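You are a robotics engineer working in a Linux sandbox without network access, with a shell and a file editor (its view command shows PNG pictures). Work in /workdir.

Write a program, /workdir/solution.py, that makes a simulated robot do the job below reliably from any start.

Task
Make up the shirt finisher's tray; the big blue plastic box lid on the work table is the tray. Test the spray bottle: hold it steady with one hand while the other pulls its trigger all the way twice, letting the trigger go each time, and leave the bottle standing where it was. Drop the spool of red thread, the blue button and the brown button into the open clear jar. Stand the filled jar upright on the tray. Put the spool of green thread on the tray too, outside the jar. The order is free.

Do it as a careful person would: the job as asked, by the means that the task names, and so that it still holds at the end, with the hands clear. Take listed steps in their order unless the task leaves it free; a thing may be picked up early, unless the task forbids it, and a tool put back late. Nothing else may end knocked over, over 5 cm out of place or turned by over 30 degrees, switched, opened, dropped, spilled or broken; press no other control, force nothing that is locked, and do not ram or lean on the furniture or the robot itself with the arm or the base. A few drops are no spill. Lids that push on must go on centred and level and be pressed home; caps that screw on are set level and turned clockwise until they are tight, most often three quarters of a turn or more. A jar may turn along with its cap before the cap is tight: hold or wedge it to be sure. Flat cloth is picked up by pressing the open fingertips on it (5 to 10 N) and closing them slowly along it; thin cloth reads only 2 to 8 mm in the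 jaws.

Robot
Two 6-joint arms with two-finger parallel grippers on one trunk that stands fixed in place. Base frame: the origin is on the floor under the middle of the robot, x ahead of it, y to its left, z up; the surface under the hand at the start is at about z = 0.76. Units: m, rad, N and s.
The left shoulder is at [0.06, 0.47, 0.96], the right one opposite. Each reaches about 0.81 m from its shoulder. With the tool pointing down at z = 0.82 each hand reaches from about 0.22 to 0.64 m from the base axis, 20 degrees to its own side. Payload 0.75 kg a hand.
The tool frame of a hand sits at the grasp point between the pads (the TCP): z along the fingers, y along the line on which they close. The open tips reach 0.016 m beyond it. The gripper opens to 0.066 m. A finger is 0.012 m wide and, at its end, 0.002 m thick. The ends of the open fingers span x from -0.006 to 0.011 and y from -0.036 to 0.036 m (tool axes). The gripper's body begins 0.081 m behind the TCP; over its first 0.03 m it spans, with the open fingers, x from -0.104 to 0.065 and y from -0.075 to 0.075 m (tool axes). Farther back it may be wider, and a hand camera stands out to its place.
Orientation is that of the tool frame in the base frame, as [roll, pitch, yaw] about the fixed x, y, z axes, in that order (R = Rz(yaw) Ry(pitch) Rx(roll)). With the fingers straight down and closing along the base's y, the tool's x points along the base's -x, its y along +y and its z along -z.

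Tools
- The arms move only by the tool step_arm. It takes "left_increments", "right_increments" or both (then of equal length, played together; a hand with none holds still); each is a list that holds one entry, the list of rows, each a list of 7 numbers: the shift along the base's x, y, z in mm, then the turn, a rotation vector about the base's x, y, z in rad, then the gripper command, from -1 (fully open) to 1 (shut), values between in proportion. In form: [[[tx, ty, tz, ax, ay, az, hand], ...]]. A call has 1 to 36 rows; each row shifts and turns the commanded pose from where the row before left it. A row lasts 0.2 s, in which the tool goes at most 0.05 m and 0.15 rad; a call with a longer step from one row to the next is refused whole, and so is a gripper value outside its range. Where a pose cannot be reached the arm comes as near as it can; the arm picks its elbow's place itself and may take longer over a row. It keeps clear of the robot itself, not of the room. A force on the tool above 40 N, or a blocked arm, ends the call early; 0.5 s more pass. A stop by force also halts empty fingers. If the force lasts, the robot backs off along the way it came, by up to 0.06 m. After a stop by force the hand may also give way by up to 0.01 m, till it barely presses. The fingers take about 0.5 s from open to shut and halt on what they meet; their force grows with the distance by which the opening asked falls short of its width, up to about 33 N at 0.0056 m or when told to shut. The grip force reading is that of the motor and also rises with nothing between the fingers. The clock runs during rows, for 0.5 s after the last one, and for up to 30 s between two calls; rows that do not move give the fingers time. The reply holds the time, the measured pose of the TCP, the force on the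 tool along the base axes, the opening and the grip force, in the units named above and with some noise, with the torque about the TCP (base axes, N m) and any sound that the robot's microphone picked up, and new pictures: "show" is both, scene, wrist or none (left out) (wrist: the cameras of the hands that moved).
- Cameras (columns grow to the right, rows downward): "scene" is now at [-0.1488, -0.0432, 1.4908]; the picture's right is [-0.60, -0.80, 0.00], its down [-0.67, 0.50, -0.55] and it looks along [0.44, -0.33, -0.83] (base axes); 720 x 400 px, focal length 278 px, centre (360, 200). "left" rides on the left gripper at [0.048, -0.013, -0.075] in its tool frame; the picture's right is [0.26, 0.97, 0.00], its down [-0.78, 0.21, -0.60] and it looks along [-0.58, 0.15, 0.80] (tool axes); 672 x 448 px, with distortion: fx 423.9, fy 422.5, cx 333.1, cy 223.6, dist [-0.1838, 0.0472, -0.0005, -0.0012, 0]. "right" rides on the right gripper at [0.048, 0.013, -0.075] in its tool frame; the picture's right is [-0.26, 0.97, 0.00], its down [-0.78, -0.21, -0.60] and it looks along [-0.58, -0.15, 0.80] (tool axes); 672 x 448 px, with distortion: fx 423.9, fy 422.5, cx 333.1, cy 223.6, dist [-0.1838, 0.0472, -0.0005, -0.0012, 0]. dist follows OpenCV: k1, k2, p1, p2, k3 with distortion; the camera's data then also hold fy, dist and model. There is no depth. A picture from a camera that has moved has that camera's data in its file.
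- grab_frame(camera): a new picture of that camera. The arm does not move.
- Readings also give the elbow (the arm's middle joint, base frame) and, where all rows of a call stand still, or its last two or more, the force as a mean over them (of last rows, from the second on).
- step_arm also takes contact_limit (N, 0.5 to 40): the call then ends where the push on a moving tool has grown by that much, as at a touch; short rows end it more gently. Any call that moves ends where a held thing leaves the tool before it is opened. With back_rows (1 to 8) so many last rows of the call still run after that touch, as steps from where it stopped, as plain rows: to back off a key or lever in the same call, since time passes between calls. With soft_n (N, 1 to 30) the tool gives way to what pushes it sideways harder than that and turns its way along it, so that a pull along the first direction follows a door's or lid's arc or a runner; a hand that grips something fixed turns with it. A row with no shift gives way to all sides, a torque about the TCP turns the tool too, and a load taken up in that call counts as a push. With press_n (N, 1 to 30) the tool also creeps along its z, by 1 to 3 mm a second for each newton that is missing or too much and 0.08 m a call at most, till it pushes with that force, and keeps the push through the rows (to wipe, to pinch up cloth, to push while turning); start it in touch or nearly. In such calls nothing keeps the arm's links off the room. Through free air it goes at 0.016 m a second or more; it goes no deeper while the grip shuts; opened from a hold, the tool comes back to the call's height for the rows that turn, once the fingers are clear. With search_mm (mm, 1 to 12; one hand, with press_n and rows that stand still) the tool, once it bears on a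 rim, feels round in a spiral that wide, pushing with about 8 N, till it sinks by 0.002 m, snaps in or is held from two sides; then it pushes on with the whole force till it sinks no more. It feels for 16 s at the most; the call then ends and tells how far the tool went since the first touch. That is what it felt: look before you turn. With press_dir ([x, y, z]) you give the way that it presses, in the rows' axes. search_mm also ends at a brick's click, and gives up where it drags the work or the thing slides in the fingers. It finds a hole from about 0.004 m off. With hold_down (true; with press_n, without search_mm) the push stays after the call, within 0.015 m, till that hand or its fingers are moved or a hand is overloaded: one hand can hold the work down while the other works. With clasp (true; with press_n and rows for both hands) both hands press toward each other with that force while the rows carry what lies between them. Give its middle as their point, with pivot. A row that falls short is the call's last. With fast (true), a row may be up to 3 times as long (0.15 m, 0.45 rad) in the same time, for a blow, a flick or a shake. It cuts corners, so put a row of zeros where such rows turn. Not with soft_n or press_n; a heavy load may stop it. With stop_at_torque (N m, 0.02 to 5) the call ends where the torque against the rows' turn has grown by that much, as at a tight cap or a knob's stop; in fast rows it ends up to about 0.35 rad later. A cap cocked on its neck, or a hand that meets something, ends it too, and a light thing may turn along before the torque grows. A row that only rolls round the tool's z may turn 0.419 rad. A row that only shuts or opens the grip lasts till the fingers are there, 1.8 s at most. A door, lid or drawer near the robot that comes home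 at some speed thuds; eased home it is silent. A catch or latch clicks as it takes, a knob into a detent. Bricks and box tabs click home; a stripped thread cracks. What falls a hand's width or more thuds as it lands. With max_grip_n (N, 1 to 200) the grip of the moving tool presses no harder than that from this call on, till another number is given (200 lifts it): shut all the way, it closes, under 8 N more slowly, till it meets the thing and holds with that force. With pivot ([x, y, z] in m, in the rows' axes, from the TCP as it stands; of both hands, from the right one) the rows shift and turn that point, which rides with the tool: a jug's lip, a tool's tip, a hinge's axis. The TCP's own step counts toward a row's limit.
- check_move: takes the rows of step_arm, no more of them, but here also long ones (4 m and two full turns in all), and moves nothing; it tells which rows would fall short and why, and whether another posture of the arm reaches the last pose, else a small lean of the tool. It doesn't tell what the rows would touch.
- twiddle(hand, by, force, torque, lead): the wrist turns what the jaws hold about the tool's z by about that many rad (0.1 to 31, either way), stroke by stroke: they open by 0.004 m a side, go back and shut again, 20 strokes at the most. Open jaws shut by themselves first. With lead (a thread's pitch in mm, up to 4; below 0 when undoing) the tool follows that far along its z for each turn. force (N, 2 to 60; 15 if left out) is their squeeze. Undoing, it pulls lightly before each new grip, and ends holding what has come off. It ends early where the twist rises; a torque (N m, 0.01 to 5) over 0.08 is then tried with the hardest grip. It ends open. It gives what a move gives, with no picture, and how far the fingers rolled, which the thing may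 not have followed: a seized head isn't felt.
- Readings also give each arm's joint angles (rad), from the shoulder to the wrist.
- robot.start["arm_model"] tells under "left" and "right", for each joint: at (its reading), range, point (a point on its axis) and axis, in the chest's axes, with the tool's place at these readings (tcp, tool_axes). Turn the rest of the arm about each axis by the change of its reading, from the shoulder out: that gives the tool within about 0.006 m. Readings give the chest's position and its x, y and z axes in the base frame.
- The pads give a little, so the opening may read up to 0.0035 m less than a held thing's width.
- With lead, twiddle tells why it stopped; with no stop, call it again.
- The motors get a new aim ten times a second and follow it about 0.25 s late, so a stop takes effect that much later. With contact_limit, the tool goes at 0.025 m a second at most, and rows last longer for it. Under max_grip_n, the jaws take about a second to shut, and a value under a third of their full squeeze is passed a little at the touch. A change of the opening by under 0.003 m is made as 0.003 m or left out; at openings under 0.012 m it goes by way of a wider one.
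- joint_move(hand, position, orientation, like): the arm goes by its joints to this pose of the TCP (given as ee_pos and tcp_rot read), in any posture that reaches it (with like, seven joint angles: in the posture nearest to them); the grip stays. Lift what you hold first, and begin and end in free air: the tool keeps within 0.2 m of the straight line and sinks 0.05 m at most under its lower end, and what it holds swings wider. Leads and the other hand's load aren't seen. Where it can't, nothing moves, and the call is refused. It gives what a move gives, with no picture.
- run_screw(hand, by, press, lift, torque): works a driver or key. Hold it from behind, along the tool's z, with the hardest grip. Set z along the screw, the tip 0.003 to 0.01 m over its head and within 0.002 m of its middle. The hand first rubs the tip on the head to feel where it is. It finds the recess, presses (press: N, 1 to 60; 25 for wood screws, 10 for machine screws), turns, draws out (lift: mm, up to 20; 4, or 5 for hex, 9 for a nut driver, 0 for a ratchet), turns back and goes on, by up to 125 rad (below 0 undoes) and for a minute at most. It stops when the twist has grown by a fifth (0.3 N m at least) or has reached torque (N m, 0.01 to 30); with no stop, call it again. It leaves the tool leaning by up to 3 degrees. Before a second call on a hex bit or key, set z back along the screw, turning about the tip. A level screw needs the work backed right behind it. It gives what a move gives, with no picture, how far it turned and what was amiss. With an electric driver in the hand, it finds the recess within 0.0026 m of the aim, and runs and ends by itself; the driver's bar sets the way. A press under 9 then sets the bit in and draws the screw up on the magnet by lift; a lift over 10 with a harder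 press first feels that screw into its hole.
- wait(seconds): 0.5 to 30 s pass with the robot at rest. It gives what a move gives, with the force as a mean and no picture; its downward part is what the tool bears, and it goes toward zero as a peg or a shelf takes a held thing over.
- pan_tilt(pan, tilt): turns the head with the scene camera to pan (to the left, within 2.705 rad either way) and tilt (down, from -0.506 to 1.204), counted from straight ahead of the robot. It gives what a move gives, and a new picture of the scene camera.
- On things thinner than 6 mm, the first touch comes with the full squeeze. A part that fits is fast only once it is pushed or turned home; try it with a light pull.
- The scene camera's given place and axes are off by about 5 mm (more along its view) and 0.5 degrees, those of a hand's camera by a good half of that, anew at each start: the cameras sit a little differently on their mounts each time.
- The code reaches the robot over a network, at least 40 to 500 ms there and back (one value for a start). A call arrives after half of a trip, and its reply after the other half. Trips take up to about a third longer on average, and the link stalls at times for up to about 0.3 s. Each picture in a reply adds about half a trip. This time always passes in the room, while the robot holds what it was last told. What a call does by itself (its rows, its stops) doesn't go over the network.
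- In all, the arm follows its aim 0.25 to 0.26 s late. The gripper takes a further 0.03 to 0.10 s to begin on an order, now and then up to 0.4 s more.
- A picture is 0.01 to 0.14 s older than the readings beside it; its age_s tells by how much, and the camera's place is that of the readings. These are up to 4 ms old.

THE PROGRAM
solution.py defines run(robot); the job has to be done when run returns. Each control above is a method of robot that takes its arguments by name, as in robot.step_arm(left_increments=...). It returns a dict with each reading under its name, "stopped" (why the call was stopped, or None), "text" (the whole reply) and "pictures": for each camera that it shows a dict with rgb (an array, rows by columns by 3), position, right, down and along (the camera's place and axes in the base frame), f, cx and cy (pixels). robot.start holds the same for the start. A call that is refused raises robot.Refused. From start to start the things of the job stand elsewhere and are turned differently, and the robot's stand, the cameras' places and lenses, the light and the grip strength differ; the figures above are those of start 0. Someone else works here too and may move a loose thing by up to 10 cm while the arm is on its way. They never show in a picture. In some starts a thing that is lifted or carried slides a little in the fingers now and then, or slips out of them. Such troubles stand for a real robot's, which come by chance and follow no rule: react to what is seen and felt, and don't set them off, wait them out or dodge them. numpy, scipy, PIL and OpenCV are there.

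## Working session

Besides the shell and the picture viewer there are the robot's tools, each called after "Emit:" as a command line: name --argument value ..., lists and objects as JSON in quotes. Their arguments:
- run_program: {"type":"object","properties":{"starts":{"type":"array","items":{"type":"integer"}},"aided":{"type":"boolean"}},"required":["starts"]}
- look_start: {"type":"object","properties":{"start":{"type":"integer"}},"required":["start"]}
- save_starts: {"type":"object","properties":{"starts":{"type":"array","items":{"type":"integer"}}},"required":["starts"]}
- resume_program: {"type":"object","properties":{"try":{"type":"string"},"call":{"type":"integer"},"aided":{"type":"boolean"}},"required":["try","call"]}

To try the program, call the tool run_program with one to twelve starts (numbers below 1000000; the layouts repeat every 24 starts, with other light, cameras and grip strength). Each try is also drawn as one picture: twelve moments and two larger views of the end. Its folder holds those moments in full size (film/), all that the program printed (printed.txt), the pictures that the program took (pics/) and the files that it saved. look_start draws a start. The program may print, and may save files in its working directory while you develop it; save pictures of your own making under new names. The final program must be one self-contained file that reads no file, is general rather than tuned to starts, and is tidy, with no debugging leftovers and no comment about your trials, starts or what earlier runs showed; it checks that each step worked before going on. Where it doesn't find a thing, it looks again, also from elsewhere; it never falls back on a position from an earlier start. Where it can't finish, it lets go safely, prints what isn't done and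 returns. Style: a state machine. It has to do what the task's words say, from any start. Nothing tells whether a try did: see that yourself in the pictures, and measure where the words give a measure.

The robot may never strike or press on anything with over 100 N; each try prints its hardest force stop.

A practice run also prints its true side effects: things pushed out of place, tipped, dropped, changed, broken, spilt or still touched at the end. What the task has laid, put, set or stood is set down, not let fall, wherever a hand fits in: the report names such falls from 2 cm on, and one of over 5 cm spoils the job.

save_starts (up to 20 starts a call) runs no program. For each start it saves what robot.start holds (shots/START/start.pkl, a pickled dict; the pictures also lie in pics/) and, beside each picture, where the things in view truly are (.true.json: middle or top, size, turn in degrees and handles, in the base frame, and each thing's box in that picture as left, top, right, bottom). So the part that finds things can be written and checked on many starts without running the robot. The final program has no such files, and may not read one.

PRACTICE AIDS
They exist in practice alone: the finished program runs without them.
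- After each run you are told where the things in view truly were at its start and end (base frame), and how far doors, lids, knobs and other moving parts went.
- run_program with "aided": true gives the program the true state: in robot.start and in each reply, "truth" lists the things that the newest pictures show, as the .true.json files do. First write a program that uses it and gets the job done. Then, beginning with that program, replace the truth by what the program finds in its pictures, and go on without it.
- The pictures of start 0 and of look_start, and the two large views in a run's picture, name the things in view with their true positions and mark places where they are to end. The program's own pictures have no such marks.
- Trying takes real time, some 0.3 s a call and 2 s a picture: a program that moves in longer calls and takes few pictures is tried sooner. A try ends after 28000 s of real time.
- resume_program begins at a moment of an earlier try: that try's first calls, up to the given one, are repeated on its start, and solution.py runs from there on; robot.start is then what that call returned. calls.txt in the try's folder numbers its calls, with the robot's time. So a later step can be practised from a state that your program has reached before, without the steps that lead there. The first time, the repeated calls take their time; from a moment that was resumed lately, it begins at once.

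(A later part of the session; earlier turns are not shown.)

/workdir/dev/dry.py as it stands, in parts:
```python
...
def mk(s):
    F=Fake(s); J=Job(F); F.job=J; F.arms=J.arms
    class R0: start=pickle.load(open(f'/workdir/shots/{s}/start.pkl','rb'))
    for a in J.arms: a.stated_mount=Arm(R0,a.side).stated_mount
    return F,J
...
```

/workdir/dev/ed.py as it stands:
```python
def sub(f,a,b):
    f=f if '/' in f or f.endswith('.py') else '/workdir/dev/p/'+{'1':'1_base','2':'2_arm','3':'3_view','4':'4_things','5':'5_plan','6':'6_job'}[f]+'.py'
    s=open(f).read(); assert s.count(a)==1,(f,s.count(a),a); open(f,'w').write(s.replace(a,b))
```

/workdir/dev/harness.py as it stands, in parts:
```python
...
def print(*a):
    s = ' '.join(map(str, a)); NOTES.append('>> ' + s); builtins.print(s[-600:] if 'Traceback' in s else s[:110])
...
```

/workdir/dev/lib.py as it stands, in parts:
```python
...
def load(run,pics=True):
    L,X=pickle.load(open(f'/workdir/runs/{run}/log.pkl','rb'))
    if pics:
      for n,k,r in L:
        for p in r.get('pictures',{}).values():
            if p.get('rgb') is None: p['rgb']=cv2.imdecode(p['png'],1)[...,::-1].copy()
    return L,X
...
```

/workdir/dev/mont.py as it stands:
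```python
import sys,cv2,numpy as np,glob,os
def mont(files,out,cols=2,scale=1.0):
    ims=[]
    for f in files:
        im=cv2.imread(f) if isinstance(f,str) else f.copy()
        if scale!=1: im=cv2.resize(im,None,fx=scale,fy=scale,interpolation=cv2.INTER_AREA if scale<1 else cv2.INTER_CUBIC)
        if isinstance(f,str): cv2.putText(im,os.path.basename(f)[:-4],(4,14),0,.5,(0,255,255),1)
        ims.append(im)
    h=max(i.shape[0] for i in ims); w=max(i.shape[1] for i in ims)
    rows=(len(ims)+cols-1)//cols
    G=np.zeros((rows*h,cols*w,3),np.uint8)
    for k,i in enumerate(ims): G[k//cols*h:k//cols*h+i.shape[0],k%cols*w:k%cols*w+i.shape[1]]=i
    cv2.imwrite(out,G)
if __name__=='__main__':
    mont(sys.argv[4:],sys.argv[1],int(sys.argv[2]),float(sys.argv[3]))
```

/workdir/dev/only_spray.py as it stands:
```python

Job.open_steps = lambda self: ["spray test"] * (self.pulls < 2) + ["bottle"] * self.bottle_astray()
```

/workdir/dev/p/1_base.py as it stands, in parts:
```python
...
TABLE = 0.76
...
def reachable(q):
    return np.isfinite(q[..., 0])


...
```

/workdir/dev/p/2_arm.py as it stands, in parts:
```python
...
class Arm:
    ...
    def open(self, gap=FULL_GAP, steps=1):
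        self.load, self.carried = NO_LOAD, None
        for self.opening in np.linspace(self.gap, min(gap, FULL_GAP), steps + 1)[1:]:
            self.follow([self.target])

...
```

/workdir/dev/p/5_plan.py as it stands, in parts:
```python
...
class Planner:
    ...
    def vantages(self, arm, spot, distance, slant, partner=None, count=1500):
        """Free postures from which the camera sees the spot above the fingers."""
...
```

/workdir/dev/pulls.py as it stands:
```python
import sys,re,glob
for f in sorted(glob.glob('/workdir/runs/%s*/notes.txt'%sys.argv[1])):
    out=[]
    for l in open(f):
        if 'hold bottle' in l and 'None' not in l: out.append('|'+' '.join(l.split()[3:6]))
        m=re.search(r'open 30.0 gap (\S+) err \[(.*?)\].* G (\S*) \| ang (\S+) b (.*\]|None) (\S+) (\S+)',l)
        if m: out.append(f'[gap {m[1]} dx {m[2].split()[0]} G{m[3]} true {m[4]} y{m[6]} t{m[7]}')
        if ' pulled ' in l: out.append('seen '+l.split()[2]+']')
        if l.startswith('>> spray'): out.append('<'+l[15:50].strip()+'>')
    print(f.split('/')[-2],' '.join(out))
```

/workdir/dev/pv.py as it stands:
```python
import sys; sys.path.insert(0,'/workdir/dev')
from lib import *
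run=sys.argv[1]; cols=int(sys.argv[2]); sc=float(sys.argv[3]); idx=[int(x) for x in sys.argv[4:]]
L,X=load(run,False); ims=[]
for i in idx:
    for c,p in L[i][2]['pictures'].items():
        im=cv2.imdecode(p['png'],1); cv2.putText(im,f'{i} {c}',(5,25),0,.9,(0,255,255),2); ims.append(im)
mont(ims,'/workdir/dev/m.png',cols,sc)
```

Emit:
run_program --starts '[40,42,46,57,60,72,77]' --aided true

```text
start 40: the program ran to its end; ended at 726 s after 349 calls; force stops 0; side effects: none; picture: runs/020_start40/film.png
truly, at the start (base frame, m): spray bottle middle [0.41, -0.06, 0.86], turned 180.0 degrees; spray trigger middle [0.375, -0.079, 0.967], turned to -0.0 degrees (shut 0.0, open 20.0); thread spool middle [0.31, -0.074, 0.781], turned -81.0 degrees; pin jar middle [0.356, -0.211, 0.826], turned -169.0 degrees; button middle [0.281, -0.259, 0.762], turned 76.0 degrees; button middle [0.261, -0.191, 0.762], turned 1.0 degrees; box lid middle [0.6, -0.14, 0.772], turned -90.0 degrees; thread spool middle [0.342, 0.017, 0.781], turned -17.0 degrees; spray head middle [0.398, -0.064, 0.892], turned 180.0 degrees; cloth offcut middle [0.249, 0.147, 0.761], its own corners [[0.234, 0.176, 0.76], [0.227, 0.093, 0.76], [0.269, 0.107, 0.761], [0.264, 0.207, 0.761]], 100% lying open; folded white shirt middle [0.417, 0.289, 0.795], its own corners (two of the hem, then the upper outer ends) [[0.585, 0.317, 0.792], [0.581, 0.262, 0.793], [0.52, 0.307, 0.791], [0.516, 0.264, 0.796]], the middle of its top edge [0.607, 0.287, 0.789], 26% lying open; stiff black shirt middle [0.445, 0.278, 0.766], turned -89.0 degrees
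truly, at the end (base frame, m): spray bottle middle [0.411, -0.061, 0.86], turned -172.0 degrees; spray trigger middle [0.378, -0.084, 0.967], turned to -0.0 degrees (shut 0.0, open 20.0); thread spool middle [0.537, -0.113, 0.809], turned 168.0 degrees; pin jar middle [0.537, -0.112, 0.845], turned 113.0 degrees; button middle [0.532, -0.098, 0.785], turned 2.0 degrees; button middle [0.546, -0.119, 0.785], turned 97.0 degrees; box lid middle [0.6, -0.14, 0.772], turned -90.0 degrees; thread spool middle [0.525, -0.228, 0.801], turned -17.0 degrees; iron heat dial middle [0.307, 0.507, 0.853], turned to 0.0 degrees (shut 0.0, open 270.0); iron middle [0.3, 0.505, 0.867], turned -166.0 degrees; folded white shirt middle [0.417, 0.289, 0.795], its own corners (two of the hem, then the upper outer ends) [[0.585, 0.317, 0.792], [0.581, 0.262, 0.793], [0.52, 0.307, 0.791], [0.516, 0.264, 0.796]], the middle of its top edge [0.607, 0.287, 0.789], 26% lying open; stiff black shirt middle [0.458, 0.31, 0.779], turned -87.0 degrees; hang tag middle [0.516, 0.304, 0.803], its own corners [[0.55, 0.269, 0.8], [0.528, 0.351, 0.8], [0.483, 0.339, 0.803], [0.505, 0.257, 0.803]], 100% lying open; stiff black shirt middle [0.445, 0.278, 0.766], turned -89.0 degrees
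truly, parts that move: spray trigger turns from 0 (shut) to 20 (open) degrees: -0 at the start, -0 to 20 on the way, -0 at the end; iron heat dial turns from 0 (shut) to 270 (open) degrees: 0 at the start, 0 to 0 on the way, 0 at the end
blue button: it is no longer where it was
The job is done.
cpu 66

start 42: the program ran to its end; ended at 792 s after 389 calls; force stops 0; side effects: none; picture: runs/020_start42/film.png
truly, at the start (base frame, m): spray bottle middle [0.41, -0.06, 0.86], turned 180.0 degrees; spray trigger middle [0.375, -0.079, 0.967], turned to -0.0 degrees (shut 0.0, open 20.0); thread spool middle [0.242, -0.106, 0.781], turned -14.0 degrees; pin jar middle [0.376, -0.164, 0.826], turned -5.0 degrees; button middle [0.307, -0.181, 0.762], turned 170.0 degrees; button middle [0.337, -0.324, 0.762], turned -107.0 degrees; box lid middle [0.6, -0.14, 0.772], turned -90.0 degrees; thread spool middle [0.397, 0.01, 0.781], turned 62.0 degrees; spray head middle [0.398, -0.064, 0.892], turned 180.0 degrees; cloth offcut middle [0.249, 0.147, 0.761], its own corners [[0.234, 0.176, 0.76], [0.227, 0.093, 0.76], [0.269, 0.107, 0.761], [0.264, 0.207, 0.761]], 100% lying open; folded white shirt middle [0.417, 0.289, 0.795], its own corners (two of the hem, then the upper outer ends) [[0.585, 0.317, 0.792], [0.581, 0.262, 0.793], [0.52, 0.307, 0.791], [0.516, 0.264, 0.796]], the middle of its top edge [0.607, 0.287, 0.789], 26% lying open; stiff black shirt middle [0.445, 0.278, 0.766], turned -89.0 degrees; tag string middle [0.541, 0.247, 0.802]; stiff black shirt middle [0.458, 0.31, 0.779], turned -87.0 degrees; hang tag middle [0.516, 0.304, 0.803], its own corners [[0.55, 0.269, 0.8], [0.528, 0.351, 0.8], [0.483, 0.339, 0.803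], [0.505, 0.257, 0.803]], 100% lying open
truly, at the end (base frame, m): spray bottle middle [0.414, -0.072, 0.86], turned -172.0 degrees; spray trigger middle [0.381, -0.095, 0.967], turned to -0.0 degrees (shut 0.0, open 20.0); thread spool middle [0.537, -0.11, 0.798], turned -119.0 degrees; pin jar middle [0.532, -0.115, 0.845], turned -6.0 degrees; button middle [0.545, -0.1, 0.785], turned -156.0 degrees; button middle [0.556, -0.128, 0.795], turned 60.0 degrees; box lid middle [0.6, -0.14, 0.772], turned -90.0 degrees; thread spool middle [0.523, -0.222, 0.801], turned 78.0 degrees; iron heat dial middle [0.307, 0.507, 0.853], turned to 0.0 degrees (shut 0.0, open 270.0); iron middle [0.3, 0.505, 0.867], turned -166.0 degrees; folded white shirt middle [0.417, 0.289, 0.795], its own corners (two of the hem, then the upper outer ends) [[0.585, 0.317, 0.792], [0.581, 0.262, 0.793], [0.52, 0.307, 0.791], [0.516, 0.264, 0.796]], the middle of its top edge [0.607, 0.287, 0.789], 26% lying open; stiff black shirt middle [0.458, 0.31, 0.779], turned -87.0 degrees; hang tag middle [0.516, 0.304, 0.803], its own corners [[0.55, 0.269, 0.8], [0.528, 0.351, 0.8], [0.483, 0.339, 0.803], [0.505, 0.257, 0.803]], 100% lying open; stiff black shirt middle [0.445, 0.278, 0.766], turned -89.0 degrees
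truly, parts that move: spray trigger turns from 0 (shut) to 20 (open) degrees: -0 at the start, -0 to 20 on the way, -0 at the end; iron heat dial turns from 0 (shut) to 270 (open) degrees: 0 at the start, 0 to 0 on the way, 0 at the end
green spool: the right hand touched something on its way
spray test: the trigger is not where it should be
The job is done.
cpu 95

start 46: the program ran to its end; ended at 682 s after 310 calls; force stops 0; side effects: none; picture: runs/020_start46/film.png
truly, at the start (base frame, m): spray bottle middle [0.41, -0.11, 0.86], turned -180.0 degrees; spray trigger middle [0.375, -0.129, 0.967], turned to -0.0 degrees (shut 0.0, open 20.0); thread spool middle [0.288, -0.13, 0.781], turned 54.0 degrees; pin jar middle [0.358, -0.253, 0.826], turned 175.0 degrees; button middle [0.41, -0.357, 0.762], turned 96.0 degrees; box lid middle [0.6, -0.19, 0.772], turned -90.0 degrees; thread spool middle [0.26, -0.068, 0.781], turned -35.0 degrees; iron heat dial middle [0.307, 0.457, 0.853], turned to 0.0 degrees (shut 0.0, open 270.0); iron middle [0.3, 0.455, 0.867], turned -166.0 degrees; spray head middle [0.398, -0.114, 0.892], turned 180.0 degrees; folded white shirt middle [0.417, 0.24, 0.795], its own corners (two of the hem, then the upper outer ends) [[0.584, 0.267, 0.792], [0.581, 0.212, 0.793], [0.52, 0.257, 0.791], [0.516, 0.214, 0.796]], the middle of its top edge [0.606, 0.237, 0.789], 26% lying open
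truly, at the end (base frame, m): spray bottle middle [0.411, -0.113, 0.86], turned -176.0 degrees; spray trigger middle [0.377, -0.134, 0.967], turned to -0.0 degrees (shut 0.0, open 20.0); thread spool middle [0.543, -0.155, 0.808], turned -30.0 degrees; pin jar middle [0.535, -0.162, 0.845], turned 100.0 degrees; button middle [0.527, -0.181, 0.785], turned 16.0 degrees; button middle [0.535, -0.17, 0.788], turned 41.0 degrees; box lid middle [0.6, -0.19, 0.772], turned -90.0 degrees; thread spool middle [0.525, -0.278, 0.801], turned -5.0 degrees; iron heat dial middle [0.307, 0.457, 0.853], turned to 0.0 degrees (shut 0.0, open 270.0); iron middle [0.3, 0.455, 0.867], turned -166.0 degrees; spray head middle [0.399, -0.118, 0.892], turned -176.0 degrees; folded white shirt middle [0.417, 0.24, 0.795], its own corners (two of the hem, then the upper outer ends) [[0.584, 0.267, 0.792], [0.581, 0.212, 0.793], [0.52, 0.257, 0.791], [0.516, 0.214, 0.796]], the middle of its top edge [0.606, 0.237, 0.789], 26% lying open
truly, parts that move: spray trigger turns from 0 (shut) to 20 (open) degrees: -0 at the start, -0 to 20 on the way, -0 at the end; iron heat dial turns from 0 (shut) to 270 (open) degrees: 0 at the start, 0 to 0 on the way, 0 at the end
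The job is done.
cpu 57

start 57: the program ran to its end; ended at 821 s after 351 calls; force stops 0; side effects: none; picture: runs/020_start57/film.png
truly, at the start (base frame, m): spray bottle middle [0.41, -0.06, 0.86], turned 180.0 degrees; spray trigger middle [0.375, -0.079, 0.967], turned to -0.0 degrees (shut 0.0, open 20.0); thread spool middle [0.299, -0.229, 0.781], turned -21.0 degrees; pin jar middle [0.278, -0.12, 0.826], turned 25.0 degrees; button middle [0.368, -0.128, 0.762], turned -104.0 degrees; button middle [0.444, -0.359, 0.762], turned -10.0 degrees; box lid middle [0.6, -0.14, 0.772], turned -90.0 degrees; thread spool middle [0.419, 0.034, 0.781], turned -44.0 degrees; spray head middle [0.398, -0.064, 0.892], turned 180.0 degrees; cloth offcut middle [0.249, 0.147, 0.761], its own corners [[0.234, 0.176, 0.76], [0.227, 0.093, 0.76], [0.269, 0.107, 0.761], [0.264, 0.207, 0.761]], 100% lying open; folded white shirt middle [0.417, 0.289, 0.795], its own corners (two of the hem, then the upper outer ends) [[0.585, 0.317, 0.792], [0.581, 0.262, 0.793], [0.52, 0.307, 0.791], [0.516, 0.264, 0.796]], the middle of its top edge [0.607, 0.287, 0.789], 26% lying open; stiff black shirt middle [0.445, 0.278, 0.766], turned -89.0 degrees; tag string middle [0.541, 0.247, 0.802]; stiff black shirt middle [0.458, 0.31, 0.779], turned -87.0 degrees; hang tag middle [0.516, 0.304, 0.803], its own corners [[0.55, 0.269, 0.8], [0.528, 0.351, 0.8], [0.483, 0.339, 0.803], [0.505, 0.257, 0.803]], 100% lying open
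truly, at the end (base frame, m): spray bottle middle [0.422, -0.061, 0.86], turned -169.0 degrees; spray trigger middle [0.391, -0.086, 0.967], turned to -0.0 degrees (shut 0.0, open 20.0); thread spool middle [0.57, -0.16, 0.809], turned 170.0 degrees; pin jar middle [0.576, -0.166, 0.845], turned 90.0 degrees; button middle [0.556, -0.16, 0.785], turned -40.0 degrees; button middle [0.581, -0.162, 0.785], turned 57.0 degrees; box lid middle [0.6, -0.14, 0.772], turned -90.0 degrees; thread spool middle [0.521, -0.279, 0.801], turned -73.0 degrees; iron heat dial middle [0.307, 0.507, 0.853], turned to 0.0 degrees (shut 0.0, open 270.0); iron middle [0.3, 0.505, 0.867], turned -166.0 degrees; folded white shirt middle [0.417, 0.289, 0.795], its own corners (two of the hem, then the upper outer ends) [[0.585, 0.317, 0.792], [0.581, 0.262, 0.793], [0.52, 0.307, 0.791], [0.516, 0.264, 0.796]], the middle of its top edge [0.607, 0.287, 0.789], 26% lying open; stiff black shirt middle [0.458, 0.31, 0.779], turned -87.0 degrees; hang tag middle [0.516, 0.304, 0.803], its own corners [[0.55, 0.269, 0.8], [0.528, 0.351, 0.8], [0.483, 0.339, 0.803], [0.505, 0.257, 0.803]], 100% lying open
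truly, parts that move: spray trigger turns from 0 (shut) to 20 (open) degrees: -0 at the start, -0 to 20 on the way, -0 at the end; iron heat dial turns from 0 (shut) to 270 (open) degrees: 0 at the start, 0 to 0 on the way, 0 at the end
red spool: it is no longer where it was
The job is done.
cpu 65

start 60: the program ran to its end; ended at 760 s after 293 calls; force stops 0; side effects: pin jar tipped; pin jar was dropped, not set down; picture: runs/020_start60/film.png
truly, at the start (base frame, m): spray bottle middle [0.41, -0.06, 0.86], turned -180.0 degrees; spray trigger middle [0.375, -0.079, 0.967], turned to -0.0 degrees (shut 0.0, open 20.0); thread spool middle [0.388, -0.132, 0.781], turned 17.0 degrees; pin jar middle [0.382, -0.335, 0.826], turned 24.0 degrees; button middle [0.279, -0.29, 0.762], turned 100.0 degrees; button middle [0.33, -0.137, 0.762], turned 9.0 degrees; box lid middle [0.6, -0.14, 0.772], turned -90.0 degrees; thread spool middle [0.414, 0.016, 0.781], turned -16.0 degrees; iron heat dial middle [0.307, 0.507, 0.853], turned to 0.0 degrees (shut 0.0, open 270.0); iron middle [0.3, 0.505, 0.867], turned -166.0 degrees; spray head middle [0.398, -0.064, 0.892], turned 180.0 degrees; folded white shirt middle [0.417, 0.29, 0.795], its own corners (two of the hem, then the upper outer ends) [[0.584, 0.317, 0.792], [0.581, 0.262, 0.793], [0.52, 0.307, 0.791], [0.516, 0.264, 0.796]], the middle of its top edge [0.606, 0.287, 0.789], 26% lying open; stiff black shirt middle [0.458, 0.31, 0.779], turned -87.0 degrees; hang tag middle [0.516, 0.304, 0.803], its own corners [[0.55, 0.269, 0.8], [0.528, 0.351, 0.8], [0.483, 0.339, 0.803], [0.505, 0.257, 0.803]], 100% lying open
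truly, at the end (base frame, m): spray bottle middle [0.41, -0.06, 0.86], turned -180.0 degrees; spray trigger middle [0.375, -0.079, 0.967], turned to -0.0 degrees (shut 0.0, open 20.0); thread spool middle [0.363, -0.228, 0.777], turned 87.0 degrees; pin jar middle [0.343, -0.23, 0.794], turned 87.0 degrees; button middle [0.378, -0.247, 0.771], turned 173.0 degrees; box lid middle [0.6, -0.14, 0.772], turned -90.0 degrees; thread spool middle [0.414, 0.016, 0.781], turned -16.0 degrees; iron heat dial middle [0.307, 0.507, 0.853], turned to 0.0 degrees (shut 0.0, open 270.0); iron middle [0.3, 0.505, 0.867], turned -166.0 degrees; folded white shirt middle [0.417, 0.29, 0.795], its own corners (two of the hem, then the upper outer ends) [[0.584, 0.317, 0.792], [0.581, 0.262, 0.793], [0.52, 0.307, 0.791], [0.516, 0.264, 0.796]], the middle of its top edge [0.606, 0.287, 0.789], 26% lying open; stiff black shirt middle [0.458, 0.31, 0.779], turned -87.0 degrees; hang tag middle [0.516, 0.304, 0.803], its own corners [[0.55, 0.269, 0.8], [0.528, 0.351, 0.8], [0.483, 0.339, 0.803], [0.505, 0.257, 0.803]], 100% lying open
truly, parts that move: spray trigger turns from 0 (shut) to 20 (open) degrees: -0 at the start, -0 to -0 on the way, -0 at the end; iron heat dial turns from 0 (shut) to 270 (open) degrees: 0 at the start, 0 to 0 on the way, 0 at the end
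jar: the right arm stopped in row 20 (right hand): the held thing left the tool; the commanded pose is now the
looking: not found: jar
looking: not found: jar
looking: not found: jar
looking: not found: jar
Not done: jar, green spool, spray test
cpu 73

start 72: the program ran to its end; ended at 741 s after 305 calls; force stops 0; side effects: none; picture: runs/020_start72/film.png
truly, at the start (base frame, m): spray bottle middle [0.41, -0.11, 0.86], turned 180.0 degrees; spray trigger middle [0.375, -0.129, 0.967], turned to -0.0 degrees (shut 0.0, open 20.0); thread spool middle [0.31, -0.149, 0.781], turned -165.0 degrees; pin jar middle [0.337, -0.226, 0.826], turned -86.0 degrees; button middle [0.262, -0.234, 0.762], turned -87.0 degrees; button middle [0.365, -0.313, 0.762], turned -10.0 degrees; box lid middle [0.6, -0.19, 0.772], turned -90.0 degrees; thread spool middle [0.341, -0.027, 0.781], turned 89.0 degrees; iron middle [0.3, 0.455, 0.867], turned -166.0 degrees; iron heat dial middle [0.307, 0.457, 0.853], turned to 0.0 degrees (shut 0.0, open 270.0); folded white shirt middle [0.417, 0.239, 0.795], its own corners (two of the hem, then the upper outer ends) [[0.585, 0.267, 0.792], [0.581, 0.212, 0.793], [0.52, 0.257, 0.791], [0.516, 0.214, 0.796]], the middle of its top edge [0.607, 0.237, 0.789], 26% lying open; stiff black shirt middle [0.458, 0.26, 0.779], turned -87.0 degrees; spray head middle [0.398, -0.114, 0.892], turned 180.0 degrees; hang tag middle [0.516, 0.254, 0.803], its own corners [[0.55, 0.219, 0.8], [0.528, 0.301, 0.8], [0.483, 0.289, 0.803], [0.505, 0.207, 0.803]], 100% lying open; stiff black shirt middle [0.445, 0.228, 0.766], turned -89.0 degrees; tag string middle [0.541, 0.197, 0.802]
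truly, at the end (base frame, m): spray bottle middle [0.42, -0.109, 0.86], turned -177.0 degrees; spray trigger middle [0.386, -0.13, 0.967], turned to -0.0 degrees (shut 0.0, open 20.0); thread spool middle [0.538, -0.095, 0.797], turned -113.0 degrees; pin jar middle [0.539, -0.103, 0.845], turned -146.0 degrees; button middle [0.524, -0.116, 0.785], turned 178.0 degrees; box lid middle [0.6, -0.19, 0.772], turned -90.0 degrees; thread spool middle [0.523, -0.274, 0.801], turned 73.0 degrees; iron heat dial middle [0.307, 0.457, 0.853], turned to 0.0 degrees (shut 0.0, open 270.0); iron middle [0.3, 0.455, 0.867], turned -166.0 degrees; spray head middle [0.409, -0.114, 0.892], turned -177.0 degrees; folded white shirt middle [0.417, 0.239, 0.795], its own corners (two of the hem, then the upper outer ends) [[0.585, 0.267, 0.792], [0.581, 0.212, 0.793], [0.52, 0.257, 0.791], [0.516, 0.214, 0.796]], the middle of its top edge [0.607, 0.237, 0.789], 26% lying open
truly, parts that move: spray trigger turns from 0 (shut) to 20 (open) degrees: -0 at the start, -0 to 20 on the way, -0 at the end; iron heat dial turns from 0 (shut) to 270 (open) degrees: 0 at the start, 0 to 0 on the way, 0 at the end
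The job is done.
cpu 57

start 77: the program ran to its end; ended at 790 s after 371 calls; force stops 1, the hardest at 40 N; side effects: none; picture: runs/020_start77/film.png
truly, at the start (base frame, m): spray bottle middle [0.41, -0.11, 0.86], turned -180.0 degrees; spray trigger middle [0.375, -0.129, 0.967], turned to -0.0 degrees (shut 0.0, open 20.0); thread spool middle [0.298, -0.207, 0.781], turned -5.0 degrees; pin jar middle [0.393, -0.235, 0.826], turned -105.0 degrees; button middle [0.331, -0.223, 0.762], turned 53.0 degrees; button middle [0.39, -0.329, 0.762], turned 147.0 degrees; box lid middle [0.6, -0.19, 0.772], turned -90.0 degrees; thread spool middle [0.377, -0.037, 0.781], turned -146.0 degrees; spray head middle [0.398, -0.114, 0.892], turned 180.0 degrees; cloth offcut middle [0.249, 0.097, 0.761], its own corners [[0.234, 0.126, 0.76], [0.227, 0.043, 0.76], [0.269, 0.057, 0.761], [0.264, 0.157, 0.761]], 100% lying open; folded white shirt middle [0.417, 0.24, 0.795], its own corners (two of the hem, then the upper outer ends) [[0.584, 0.267, 0.792], [0.581, 0.212, 0.793], [0.52, 0.257, 0.791], [0.516, 0.214, 0.796]], the middle of its top edge [0.606, 0.237, 0.789], 26% lying open; stiff black shirt middle [0.445, 0.228, 0.766], turned -89.0 degrees; tag string middle [0.541, 0.197, 0.802]; stiff black shirt middle [0.458, 0.26, 0.779], turned -87.0 degrees; hang tag middle [0.516, 0.254, 0.803], its own corners [[0.55, 0.219, 0.8], [0.528, 0.301, 0.8], [0.483, 0.289, 0.803], [0.505, 0.207, 0.803]], 100% lying open
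truly, at the end (base frame, m): spray bottle middle [0.414, -0.11, 0.86], turned -180.0 degrees; spray trigger middle [0.379, -0.129, 0.967], turned to -0.0 degrees (shut 0.0, open 20.0); thread spool middle [0.539, -0.152, 0.809], turned 65.0 degrees; pin jar middle [0.54, -0.161, 0.845], turned 164.0 degrees; button middle [0.521, -0.154, 0.785], turned 141.0 degrees; button middle [0.552, -0.148, 0.785], turned 84.0 degrees; box lid middle [0.6, -0.19, 0.772], turned -90.0 degrees; thread spool middle [0.522, -0.277, 0.801], turned -173.0 degrees; iron heat dial middle [0.307, 0.457, 0.853], turned to 0.0 degrees (shut 0.0, open 270.0); iron middle [0.3, 0.455, 0.867], turned -166.0 degrees; spray head middle [0.403, -0.115, 0.892], turned -180.0 degrees; folded white shirt middle [0.417, 0.24, 0.795], its own corners (two of the hem, then the upper outer ends) [[0.584, 0.267, 0.792], [0.581, 0.212, 0.793], [0.52, 0.257, 0.791], [0.516, 0.214, 0.796]], the middle of its top edge [0.606, 0.237, 0.789], 26% lying open
truly, parts that move: spray trigger turns from 0 (shut) to 20 (open) degrees: -0 at the start, -0 to 20 on the way, -0 at the end; iron heat dial turns from 0 (shut) to 270 (open) degrees: 0 at the start, 0 to 0 on the way, 0 at the end
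looking: the left arm stopped in row 19 (left hand): the force on the tool passed its limit at 40 N (the readi
green spool: it is no longer where it was
The job is done.
cpu 63
```

```bash
cd /workdir/dev; grep -n -B12 -A8 ">> jar" ../runs/020_start60/notes.txt | cut -c1-170; python3 - <<'E'
from lib import *
L,X=load('020_start60',False)
k0=[i for i,(n,k,r) in enumerate(L) if 'left the tool' in (r.get('stopped') or '')][0]
for i in range(k0-9,k0+5):
    n,k,r=L[i]
    print(i,n,r.get('t'),r.get('right_ee_pos'),r.get('right_tcp_rot'),r.get('right_finger_gap'),r.get('right_grasp_force'),len(k.get('right_increments',[[]])[0]),[(np.round(t['centre'],3).tolist(),t.get('tilt')) for t in r.get('truth',[]) if t['name']=='pin jar'])
print(np.round(L[k0][1]['right_increments'][0],3))
print([l for l in L[k0][2]['text'].split('\n') if 'sound' in l or 'stop' in l])
E
```

```text
59-171 confirm tray r sh0.68 e2.46 c0.45 [ 0.6 -0.8]
60-171 confirm bottle r sh0.96 e1.68 c0.62 [0.8 0.6]
61-171 confirm jar r sh1.00 e1.36 c0.00 [-3.5  2.9]
62-171 confirm green spool r sh1.00 e1.71 c0.81 [ 1.7 -1. ]
63-171 hold jar right 30 -16 [ 0.43  0.25  1.63 -0.03  1.54 -0.09] 2.68
64-174 confirm jar r sh0.96 e1.60 c0.00 [0.6 0.1]
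65-177 confirm jar r sh1.00 e1.38 c0.00 [ 0.3 -0.3]
66-179 at err [1.  0.2 1.5] F [1.9 1.5 6.6] gap 0.0656
67-180 shut err [ 0.9 -0.8  0.4] F [-1.2  -0.5   4.21] gap 0.0468
68-182 inhand jar [-0.3 -0.9  0. ] e1.05 c0.00 s1.00
69-182 inhand jar [-0.3 -0.9  0.6] e1.14 c0.00 s1.00
70-183 STOPPED stopped in row 20 (right hand): the held thing left the tool; the commanded pose is now the measured one
71:>> jar: the right arm stopped in row 20 (right hand): the held thing left the tool; the commanded pose is now the measured one
72-192 confirm tray r sh0.59 e2.42 c0.54 [0.  0.2]
73-192 confirm bottle r sh0.95 e1.68 c0.66 [-0.4  0. ]
74-192 confirm jar r sh1.00 e0.07 c0.00 [ -8.1 -10. ]
75-192 confirm green spool r sh1.00 e1.78 c0.82 [-0.2  0.4]
76-194 confirm jar r sh1.00 e0.01 c0.00 [-9.5 -1.8]
77-194 seek jar None
78-196 confirm jar r sh1.00 e0.05 c0.00 [  8.7 -10. ]
79-196 seek jar None
174 grab_frame None None None None None 0 [([0.378, -0.332, 0.826], 0)]
175 step_arm 413.6 [0.3988, -0.3172, 0.9441] [-3.082, -0.225, -2.609] 0.0656 0.1 2 [([0.378, -0.332, 0.826], 0)]
176 step_arm 416.2 [0.3912, -0.3225, 0.9071] [-3.088, -0.221, -2.595] 0.0656 0.1 9 [([0.378, -0.332, 0.826], 0)]
177 grab_frame None None None None None 0 [([0.378, -0.332, 0.826], 0)]
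178 step_arm 417.5 [0.3901, -0.3237, 0.9037] [-3.089, -0.222, -2.595] 0.0656 0.0 1 [([0.378, -0.332, 0.826], 0)]
179 step_arm 419.5 [0.3843, -0.326, 0.8813] [-3.091, -0.223, -2.592] 0.0656 0.0 6 [([0.378, -0.332, 0.826], 0)]
180 step_arm 422.3 [0.3843, -0.3269, 0.8799] [-3.088, -0.223, -2.592] 0.0468 25.8 8 [([0.379, -0.333, 0.826], 1)]
181 step_arm 424.8 [0.3846, -0.3285, 0.9216] [-3.084, -0.236, -2.6] 0.0468 25.6 9 [([0.378, -0.335, 0.868], 1)]
182 grab_frame None None None None None 0 [([0.378, -0.335, 0.868], 1)]
183 step_arm 430.8 [0.4506, -0.2299, 0.9251] [3.124, -0.204, 2.63] 0.0 22.0 36 [([0.343, -0.231, 0.794], 90)]
184 step_arm 432.2 [0.4528, -0.2288, 0.9275] [3.117, -0.199, 2.632] 0.008 0.0 1 [([0.343, -0.23, 0.794], 90)]
185 step_arm 433.3 [0.4538, -0.2286, 0.9275] [3.114, -0.197, 2.632] 0.015 0.1 1 [([0.343, -0.23, 0.794], 90)]
186 step_arm 434.2 [0.4537, -0.2286, 0.9274] [3.115, -0.194, 2.63] 0.022 0.1 1 [([0.343, -0.23, 0.794], 90)]
187 step_arm 436.9 [0.4693, -0.2385, 1.007] [3.108, -0.19, 2.623] 0.022 0.0 10 [([0.343, -0.23, 0.794], 90)]
[[ 0.312  2.424 -9.391 -0.007  0.024 -0.029  1.   ]
 [ 1.369  2.031 -0.021  0.002 -0.    -0.023  1.   ]
 [ 1.472  2.182 -0.021  0.002 -0.    -0.024  1.   ]
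 [ 1.623  2.405 -0.022  0.002 -0.    -0.027  1.   ]
 [ 1.818  2.695 -0.022  0.002 -0.    -0.03   1.   ]
 [ 2.052  3.048 -0.022  0.002 -0.    -0.034  1.   ]
 [ 2.319  3.457 -0.021  0.003 -0.001 -0.038  1.   ]
 [ 2.611  3.915 -0.019  0.003 -0.001 -0.043  1.   ]
 [ 2.92   4.417 -0.015  0.004 -0.001 -0.049  1.   ]
 [ 3.234  4.957 -0.008  0.004 -0.001 -0.054  1.   ]
 [ 3.542  5.53   0.002  0.004 -0.001 -0.059  1.   ]
 [ 3.831  6.133  0.016  0.005 -0.001 -0.065  1.   ]
 [ 4.086  6.762  0.034  0.005 -0.001 -0.07   1.   ]
 [ 4.294  7.414  0.057  0.006 -0.001 -0.074  1.   ]
 [ 4.943  8.097  0.01   0.007 -0.003 -0.079  1.   ]
 [ 6.321  8.281 -0.075  0.01  -0.007 -0.086  1.   ]
 [ 5.36   8.048  0.178  0.008 -0.001 -0.088  1.   ]
 [ 5.534  8.317  0.223  0.008 -0.001 -0.091  1.   ]
 [ 5.668  8.519  0.268  0.008 -0.001 -0.093  1.   ]
 [ 5.752  8.646  0.313  0.009 -0.001 -0.094  1.   ]
 [ 5.783  8.695  0.356  0.009 -0.001 -0.094  1.   ]
 [ 5.759  8.666  0.397  0.009 -0.001 -0.094  1.   ]
 [ 5.682  8.56   0.432  0.009 -0.001 -0.092  1.   ]
 [ 5.553  8.379  0.46   0.009 -0.001 -0.09   1.   ]
 [ 5.375  8.128  0.48   0.009 -0.    -0.087  1.   ]
 [ 5.153  7.812  0.492  0.008 -0.    -0.084  1.   ]
 [ 5.169  6.915  0.354  0.006 -0.002 -0.079  1.   ]
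 [ 4.946  6.395  0.326  0.005 -0.003 -0.074  1.   ]
 [ 4.294  6.562  0.479  0.008 -0.001 -0.069  1.   ]
 [ 3.96   6.07   0.458  0.007 -0.001 -0.064  1.   ]
 [ 3.617  5.56   0.431  0.007 -0.    -0.059  1.   ]
 [ 3.273  5.044  0.399  0.006 -0.    -0.053  1.   ]
 [ 2.937  4.536  0.364  0.005 -0.    -0.048  1.   ]
 [ 2.615  4.047  0.329  0.005 -0.    -0.042  1.   ]
 [ 2.316  3.59   0.294  0.004 -0.    -0.038  1.   ]
 [ 2.045  3.175  0.262  0.004 -0.    -0.033  1.   ]]
['stopped in row 20 (right hand): the held thing left the tool; the commanded pose is now the measured one']
```

View /workdir/runs/020_start60/film.png

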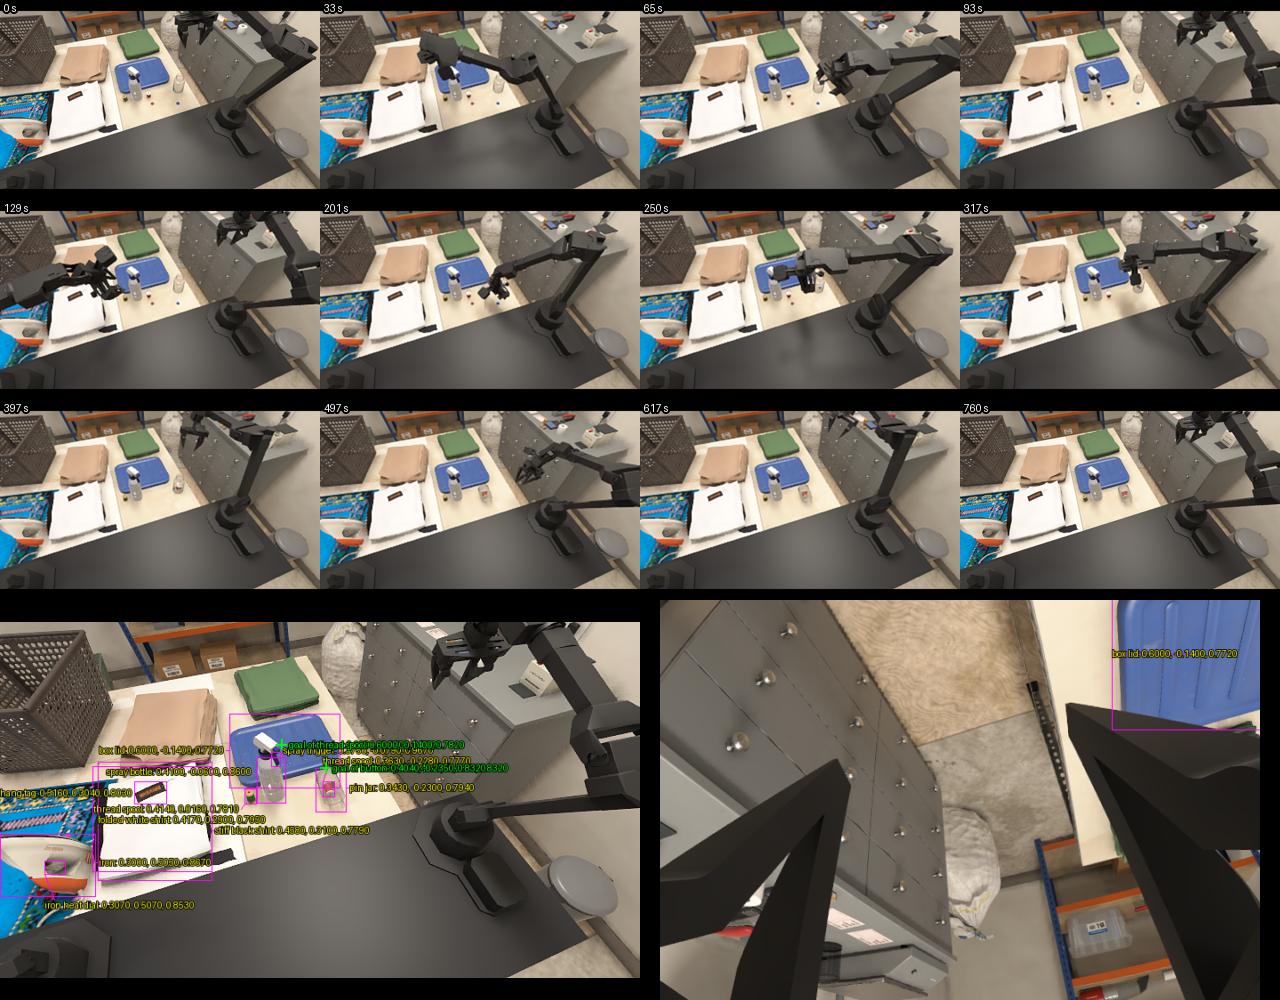

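```bash
cd /workdir/dev && grep -n -B3 -A3 ">> looking" ../runs/020_start77/notes.txt | cut -c1-200; python3 - <<'E'
from lib import *
L,X=load('020_start77',False)
k0=[i for i,(n,k,r) in enumerate(L) if 'passed its limit' in (r.get('stopped') or '')][0]
for i in range(k0-4,k0+4):
    n,k,r=L[i]
    print(i,n,r.get('t'),r.get('left_ee_pos'),r.get('left_joint angles'),r.get('left_elbow'),r.get('left_ft_force'),len(k.get('left_increments',[[]])[0]), r.get('right_ee_pos'))
F={e[1]:e for e in X if e[0]=='follow'}
for i in range(k0-3,k0+3):
    if i in F: print(i,F[i][2],F[i][3].round(2),F[i][4].round(2))
rows=np.array(L[k0][1]['left_increments'][0]); print(rows[14:21].round(3))
print([l for l in L[k0][2]['text'].split('\n') if 'sound' in l or 'stop' in l or 'moment' in l])
E
python3 pulls.py 020; grep -n -B4 -A2 ">> green" ../runs/020_start42/notes.txt | cut -c1-200
```

```text
1-38 STOPPED stopped in row 19 (left hand): the force on the tool passed its limit at 40 N (the readings are from after the stop); the commanded pose is now the measured one
2:>> looking: the left arm stopped in row 19 (left hand): the force on the tool passed its limit at 40 N (the readings are from after the stop); the commanded pose is now the measured one
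3-88 seek tray [ 601.  -187.9  760. ] 0  e1.76 c0.22 s8.3
4-88 seek bottle [ 411.8 -107.9  760. ] 207  e1.20 c0.46 s7.9
5-88 seek jar [ 394.8 -234.   760. ] 0  e1.28 c0.00 s12.7
34 step_arm 105.0 [0.3099, 0.0699, 1.095] [1.002, -0.087, 0.0, 1.747, 0.042, 0.705, -2.793] [0.0779, 0.442, 1.264] [6.7, -12.6, 4.9] 27 [0.299, -0.4954, 1.1338]
35 grab_frame None None None None None 0 None
36 step_arm 108.5 [0.4008, -0.0452, 1.0655] [1.136, 0.703, 0.0, 0.623, -0.492, 1.37, -2.232] [0.1611, 0.2532, 1.15] [-13.4, 29.6, -12.4] 13 [0.2989, -0.4955, 1.1338]
37 grab_frame None None None None None 0 None
38 step_arm 113.0 [0.387, -0.055, 1.0929] [1.107, 0.658, 0.0, 0.592, -0.298, 1.349, -0.99] [0.1632, 0.264, 1.1609] [-6.6, 16.0, -9.7] 19 [0.299, -0.4951, 1.1338]
39 step_arm 113.8 [0.3873, -0.0548, 1.093] [1.107, 0.658, 0.0, 0.592, -0.3, 1.349, -0.99] [0.1632, 0.264, 1.1609] [2.3, -3.7, 2.3] 0 [0.2979, -0.4966, 1.1337]
40 step_arm 114.7 [0.3874, -0.0558, 1.1019] [1.107, 0.658, 0.0, 0.567, -0.297, 1.353, -0.99] [0.1632, 0.264, 1.1609] [-1.1, 2.5, -9.9] 1 [0.2978, -0.4967, 1.1336]
41 joint_move 115.5 [0.3876, -0.0567, 1.1038] [1.105, 0.656, 0.0, 0.565, -0.29, 1.346, -0.99] [0.1639, 0.2639, 1.161] [-3.1, 3.5, -8.0] 0 [0.2978, -0.4967, 1.1336]
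36 left [-1.14  0.71  0.61  0.49  1.38  2.24] [-1.14  0.7   0.62  0.49  1.37  2.23]
39 right [-0.1  -0.54  1.85  0.    1.56 -0.01] [-0.11 -0.55  1.85 -0.01  1.56 -0.  ]
40 left [-1.11  0.66  0.59  0.3   1.35  0.99] [-1.11  0.66  0.57  0.3   1.35  0.99]
[[-0.918 -0.315  1.647 -0.041  0.028  0.048 -1.   ]
 [-0.73  -0.246  1.314 -0.032  0.023  0.038 -1.   ]
 [-0.566 -0.188  1.02  -0.025  0.018  0.029 -1.   ]
 [-0.443 -0.145  0.801 -0.019  0.014  0.023 -1.   ]
 [-0.379 -0.123  0.685 -0.016  0.012  0.019 -1.   ]]
['left_moment: [-0.31, -0.1, -0.09]', 'right_moment: [-0.07, 0.11, -0.07]', 'stops so far: 1, the hardest at 40 N', 'stopped in row 19 (left hand): the force on the tool passed its limit at 40 N (the readings are from after the stop); the commanded pose is now the measured one']
020_start40 |left -120 85 [gap 49.6 dx -2.9 G30.6 true 20.0 y-177.0 t1 seen 22.1] [gap 48.6 dx -3.3 G27.9 true 20.0 y-173.0 t1 seen 22.0]
020_start42 |left -120 85 [gap 49.5 dx -1.6 G32.5 true 20.0 y-177.0 t3 seen 21.8] <the trigger is not where it should> |left -105 75 [gap 49.9 dx 1.5 G29.2 true 20.0 y-173.0 t0 seen 24.5]
020_start46 |left -105 85 [gap 50.3 dx -0.8 G32.5 true 20.0 y-180.0 t0 seen 22.3] [gap 49.6 dx -2.1 G31.4 true 20.0 y-176.0 t1 seen 22.6]
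020_start57 |left -120 85 [gap 49.9 dx -0.3 G32.6 true 20.0 y-178.0 t1 seen 21.8] [gap 47.8 dx -2.5 G28.0 true 20.0 y-170.0 t3 seen 21.8]
020_start60 
020_start72 |left -105 85 [gap 50.2 dx -2.3 G32.8 true 20.0 y-179.0 t0 seen 21.9] [gap 49.6 dx -3.2 G31.6 true 20.0 y-178.0 t3 seen 21.8]
020_start77 |left -105 85 [gap 49.9 dx -2.1 G30.1 true 20.0 y-179.0 t0 seen 21.6] [gap 49.9 dx -3.5 G29.2 true 20.0 y-180.0 t1 seen 21.4]
76-197 confirm green spool r sh1.00 e1.20 c0.74 [-0.4  0. ]
77-197 hold green spool right 165 -32 [ 1.21  0.88  0.98 -0.58  1.28 -1.5 ] 2.02
78-205 confirm green spool r sh1.00 e1.37 c0.82 [0.7 1. ]
79-207 STOPPED stopped in row 8 (right hand): the force on the tool changed by as much as was asked; the commanded pose now lies on the row's line, as far along as the tool got
80:>> green spool: the right hand touched something on its way
81-213 confirm tray r sh0.45 e1.60 c0.41 [ 0.2 -4.5]
82-213 confirm bottle r sh0.94 e1.46 c0.57 [1.  0.4]
```

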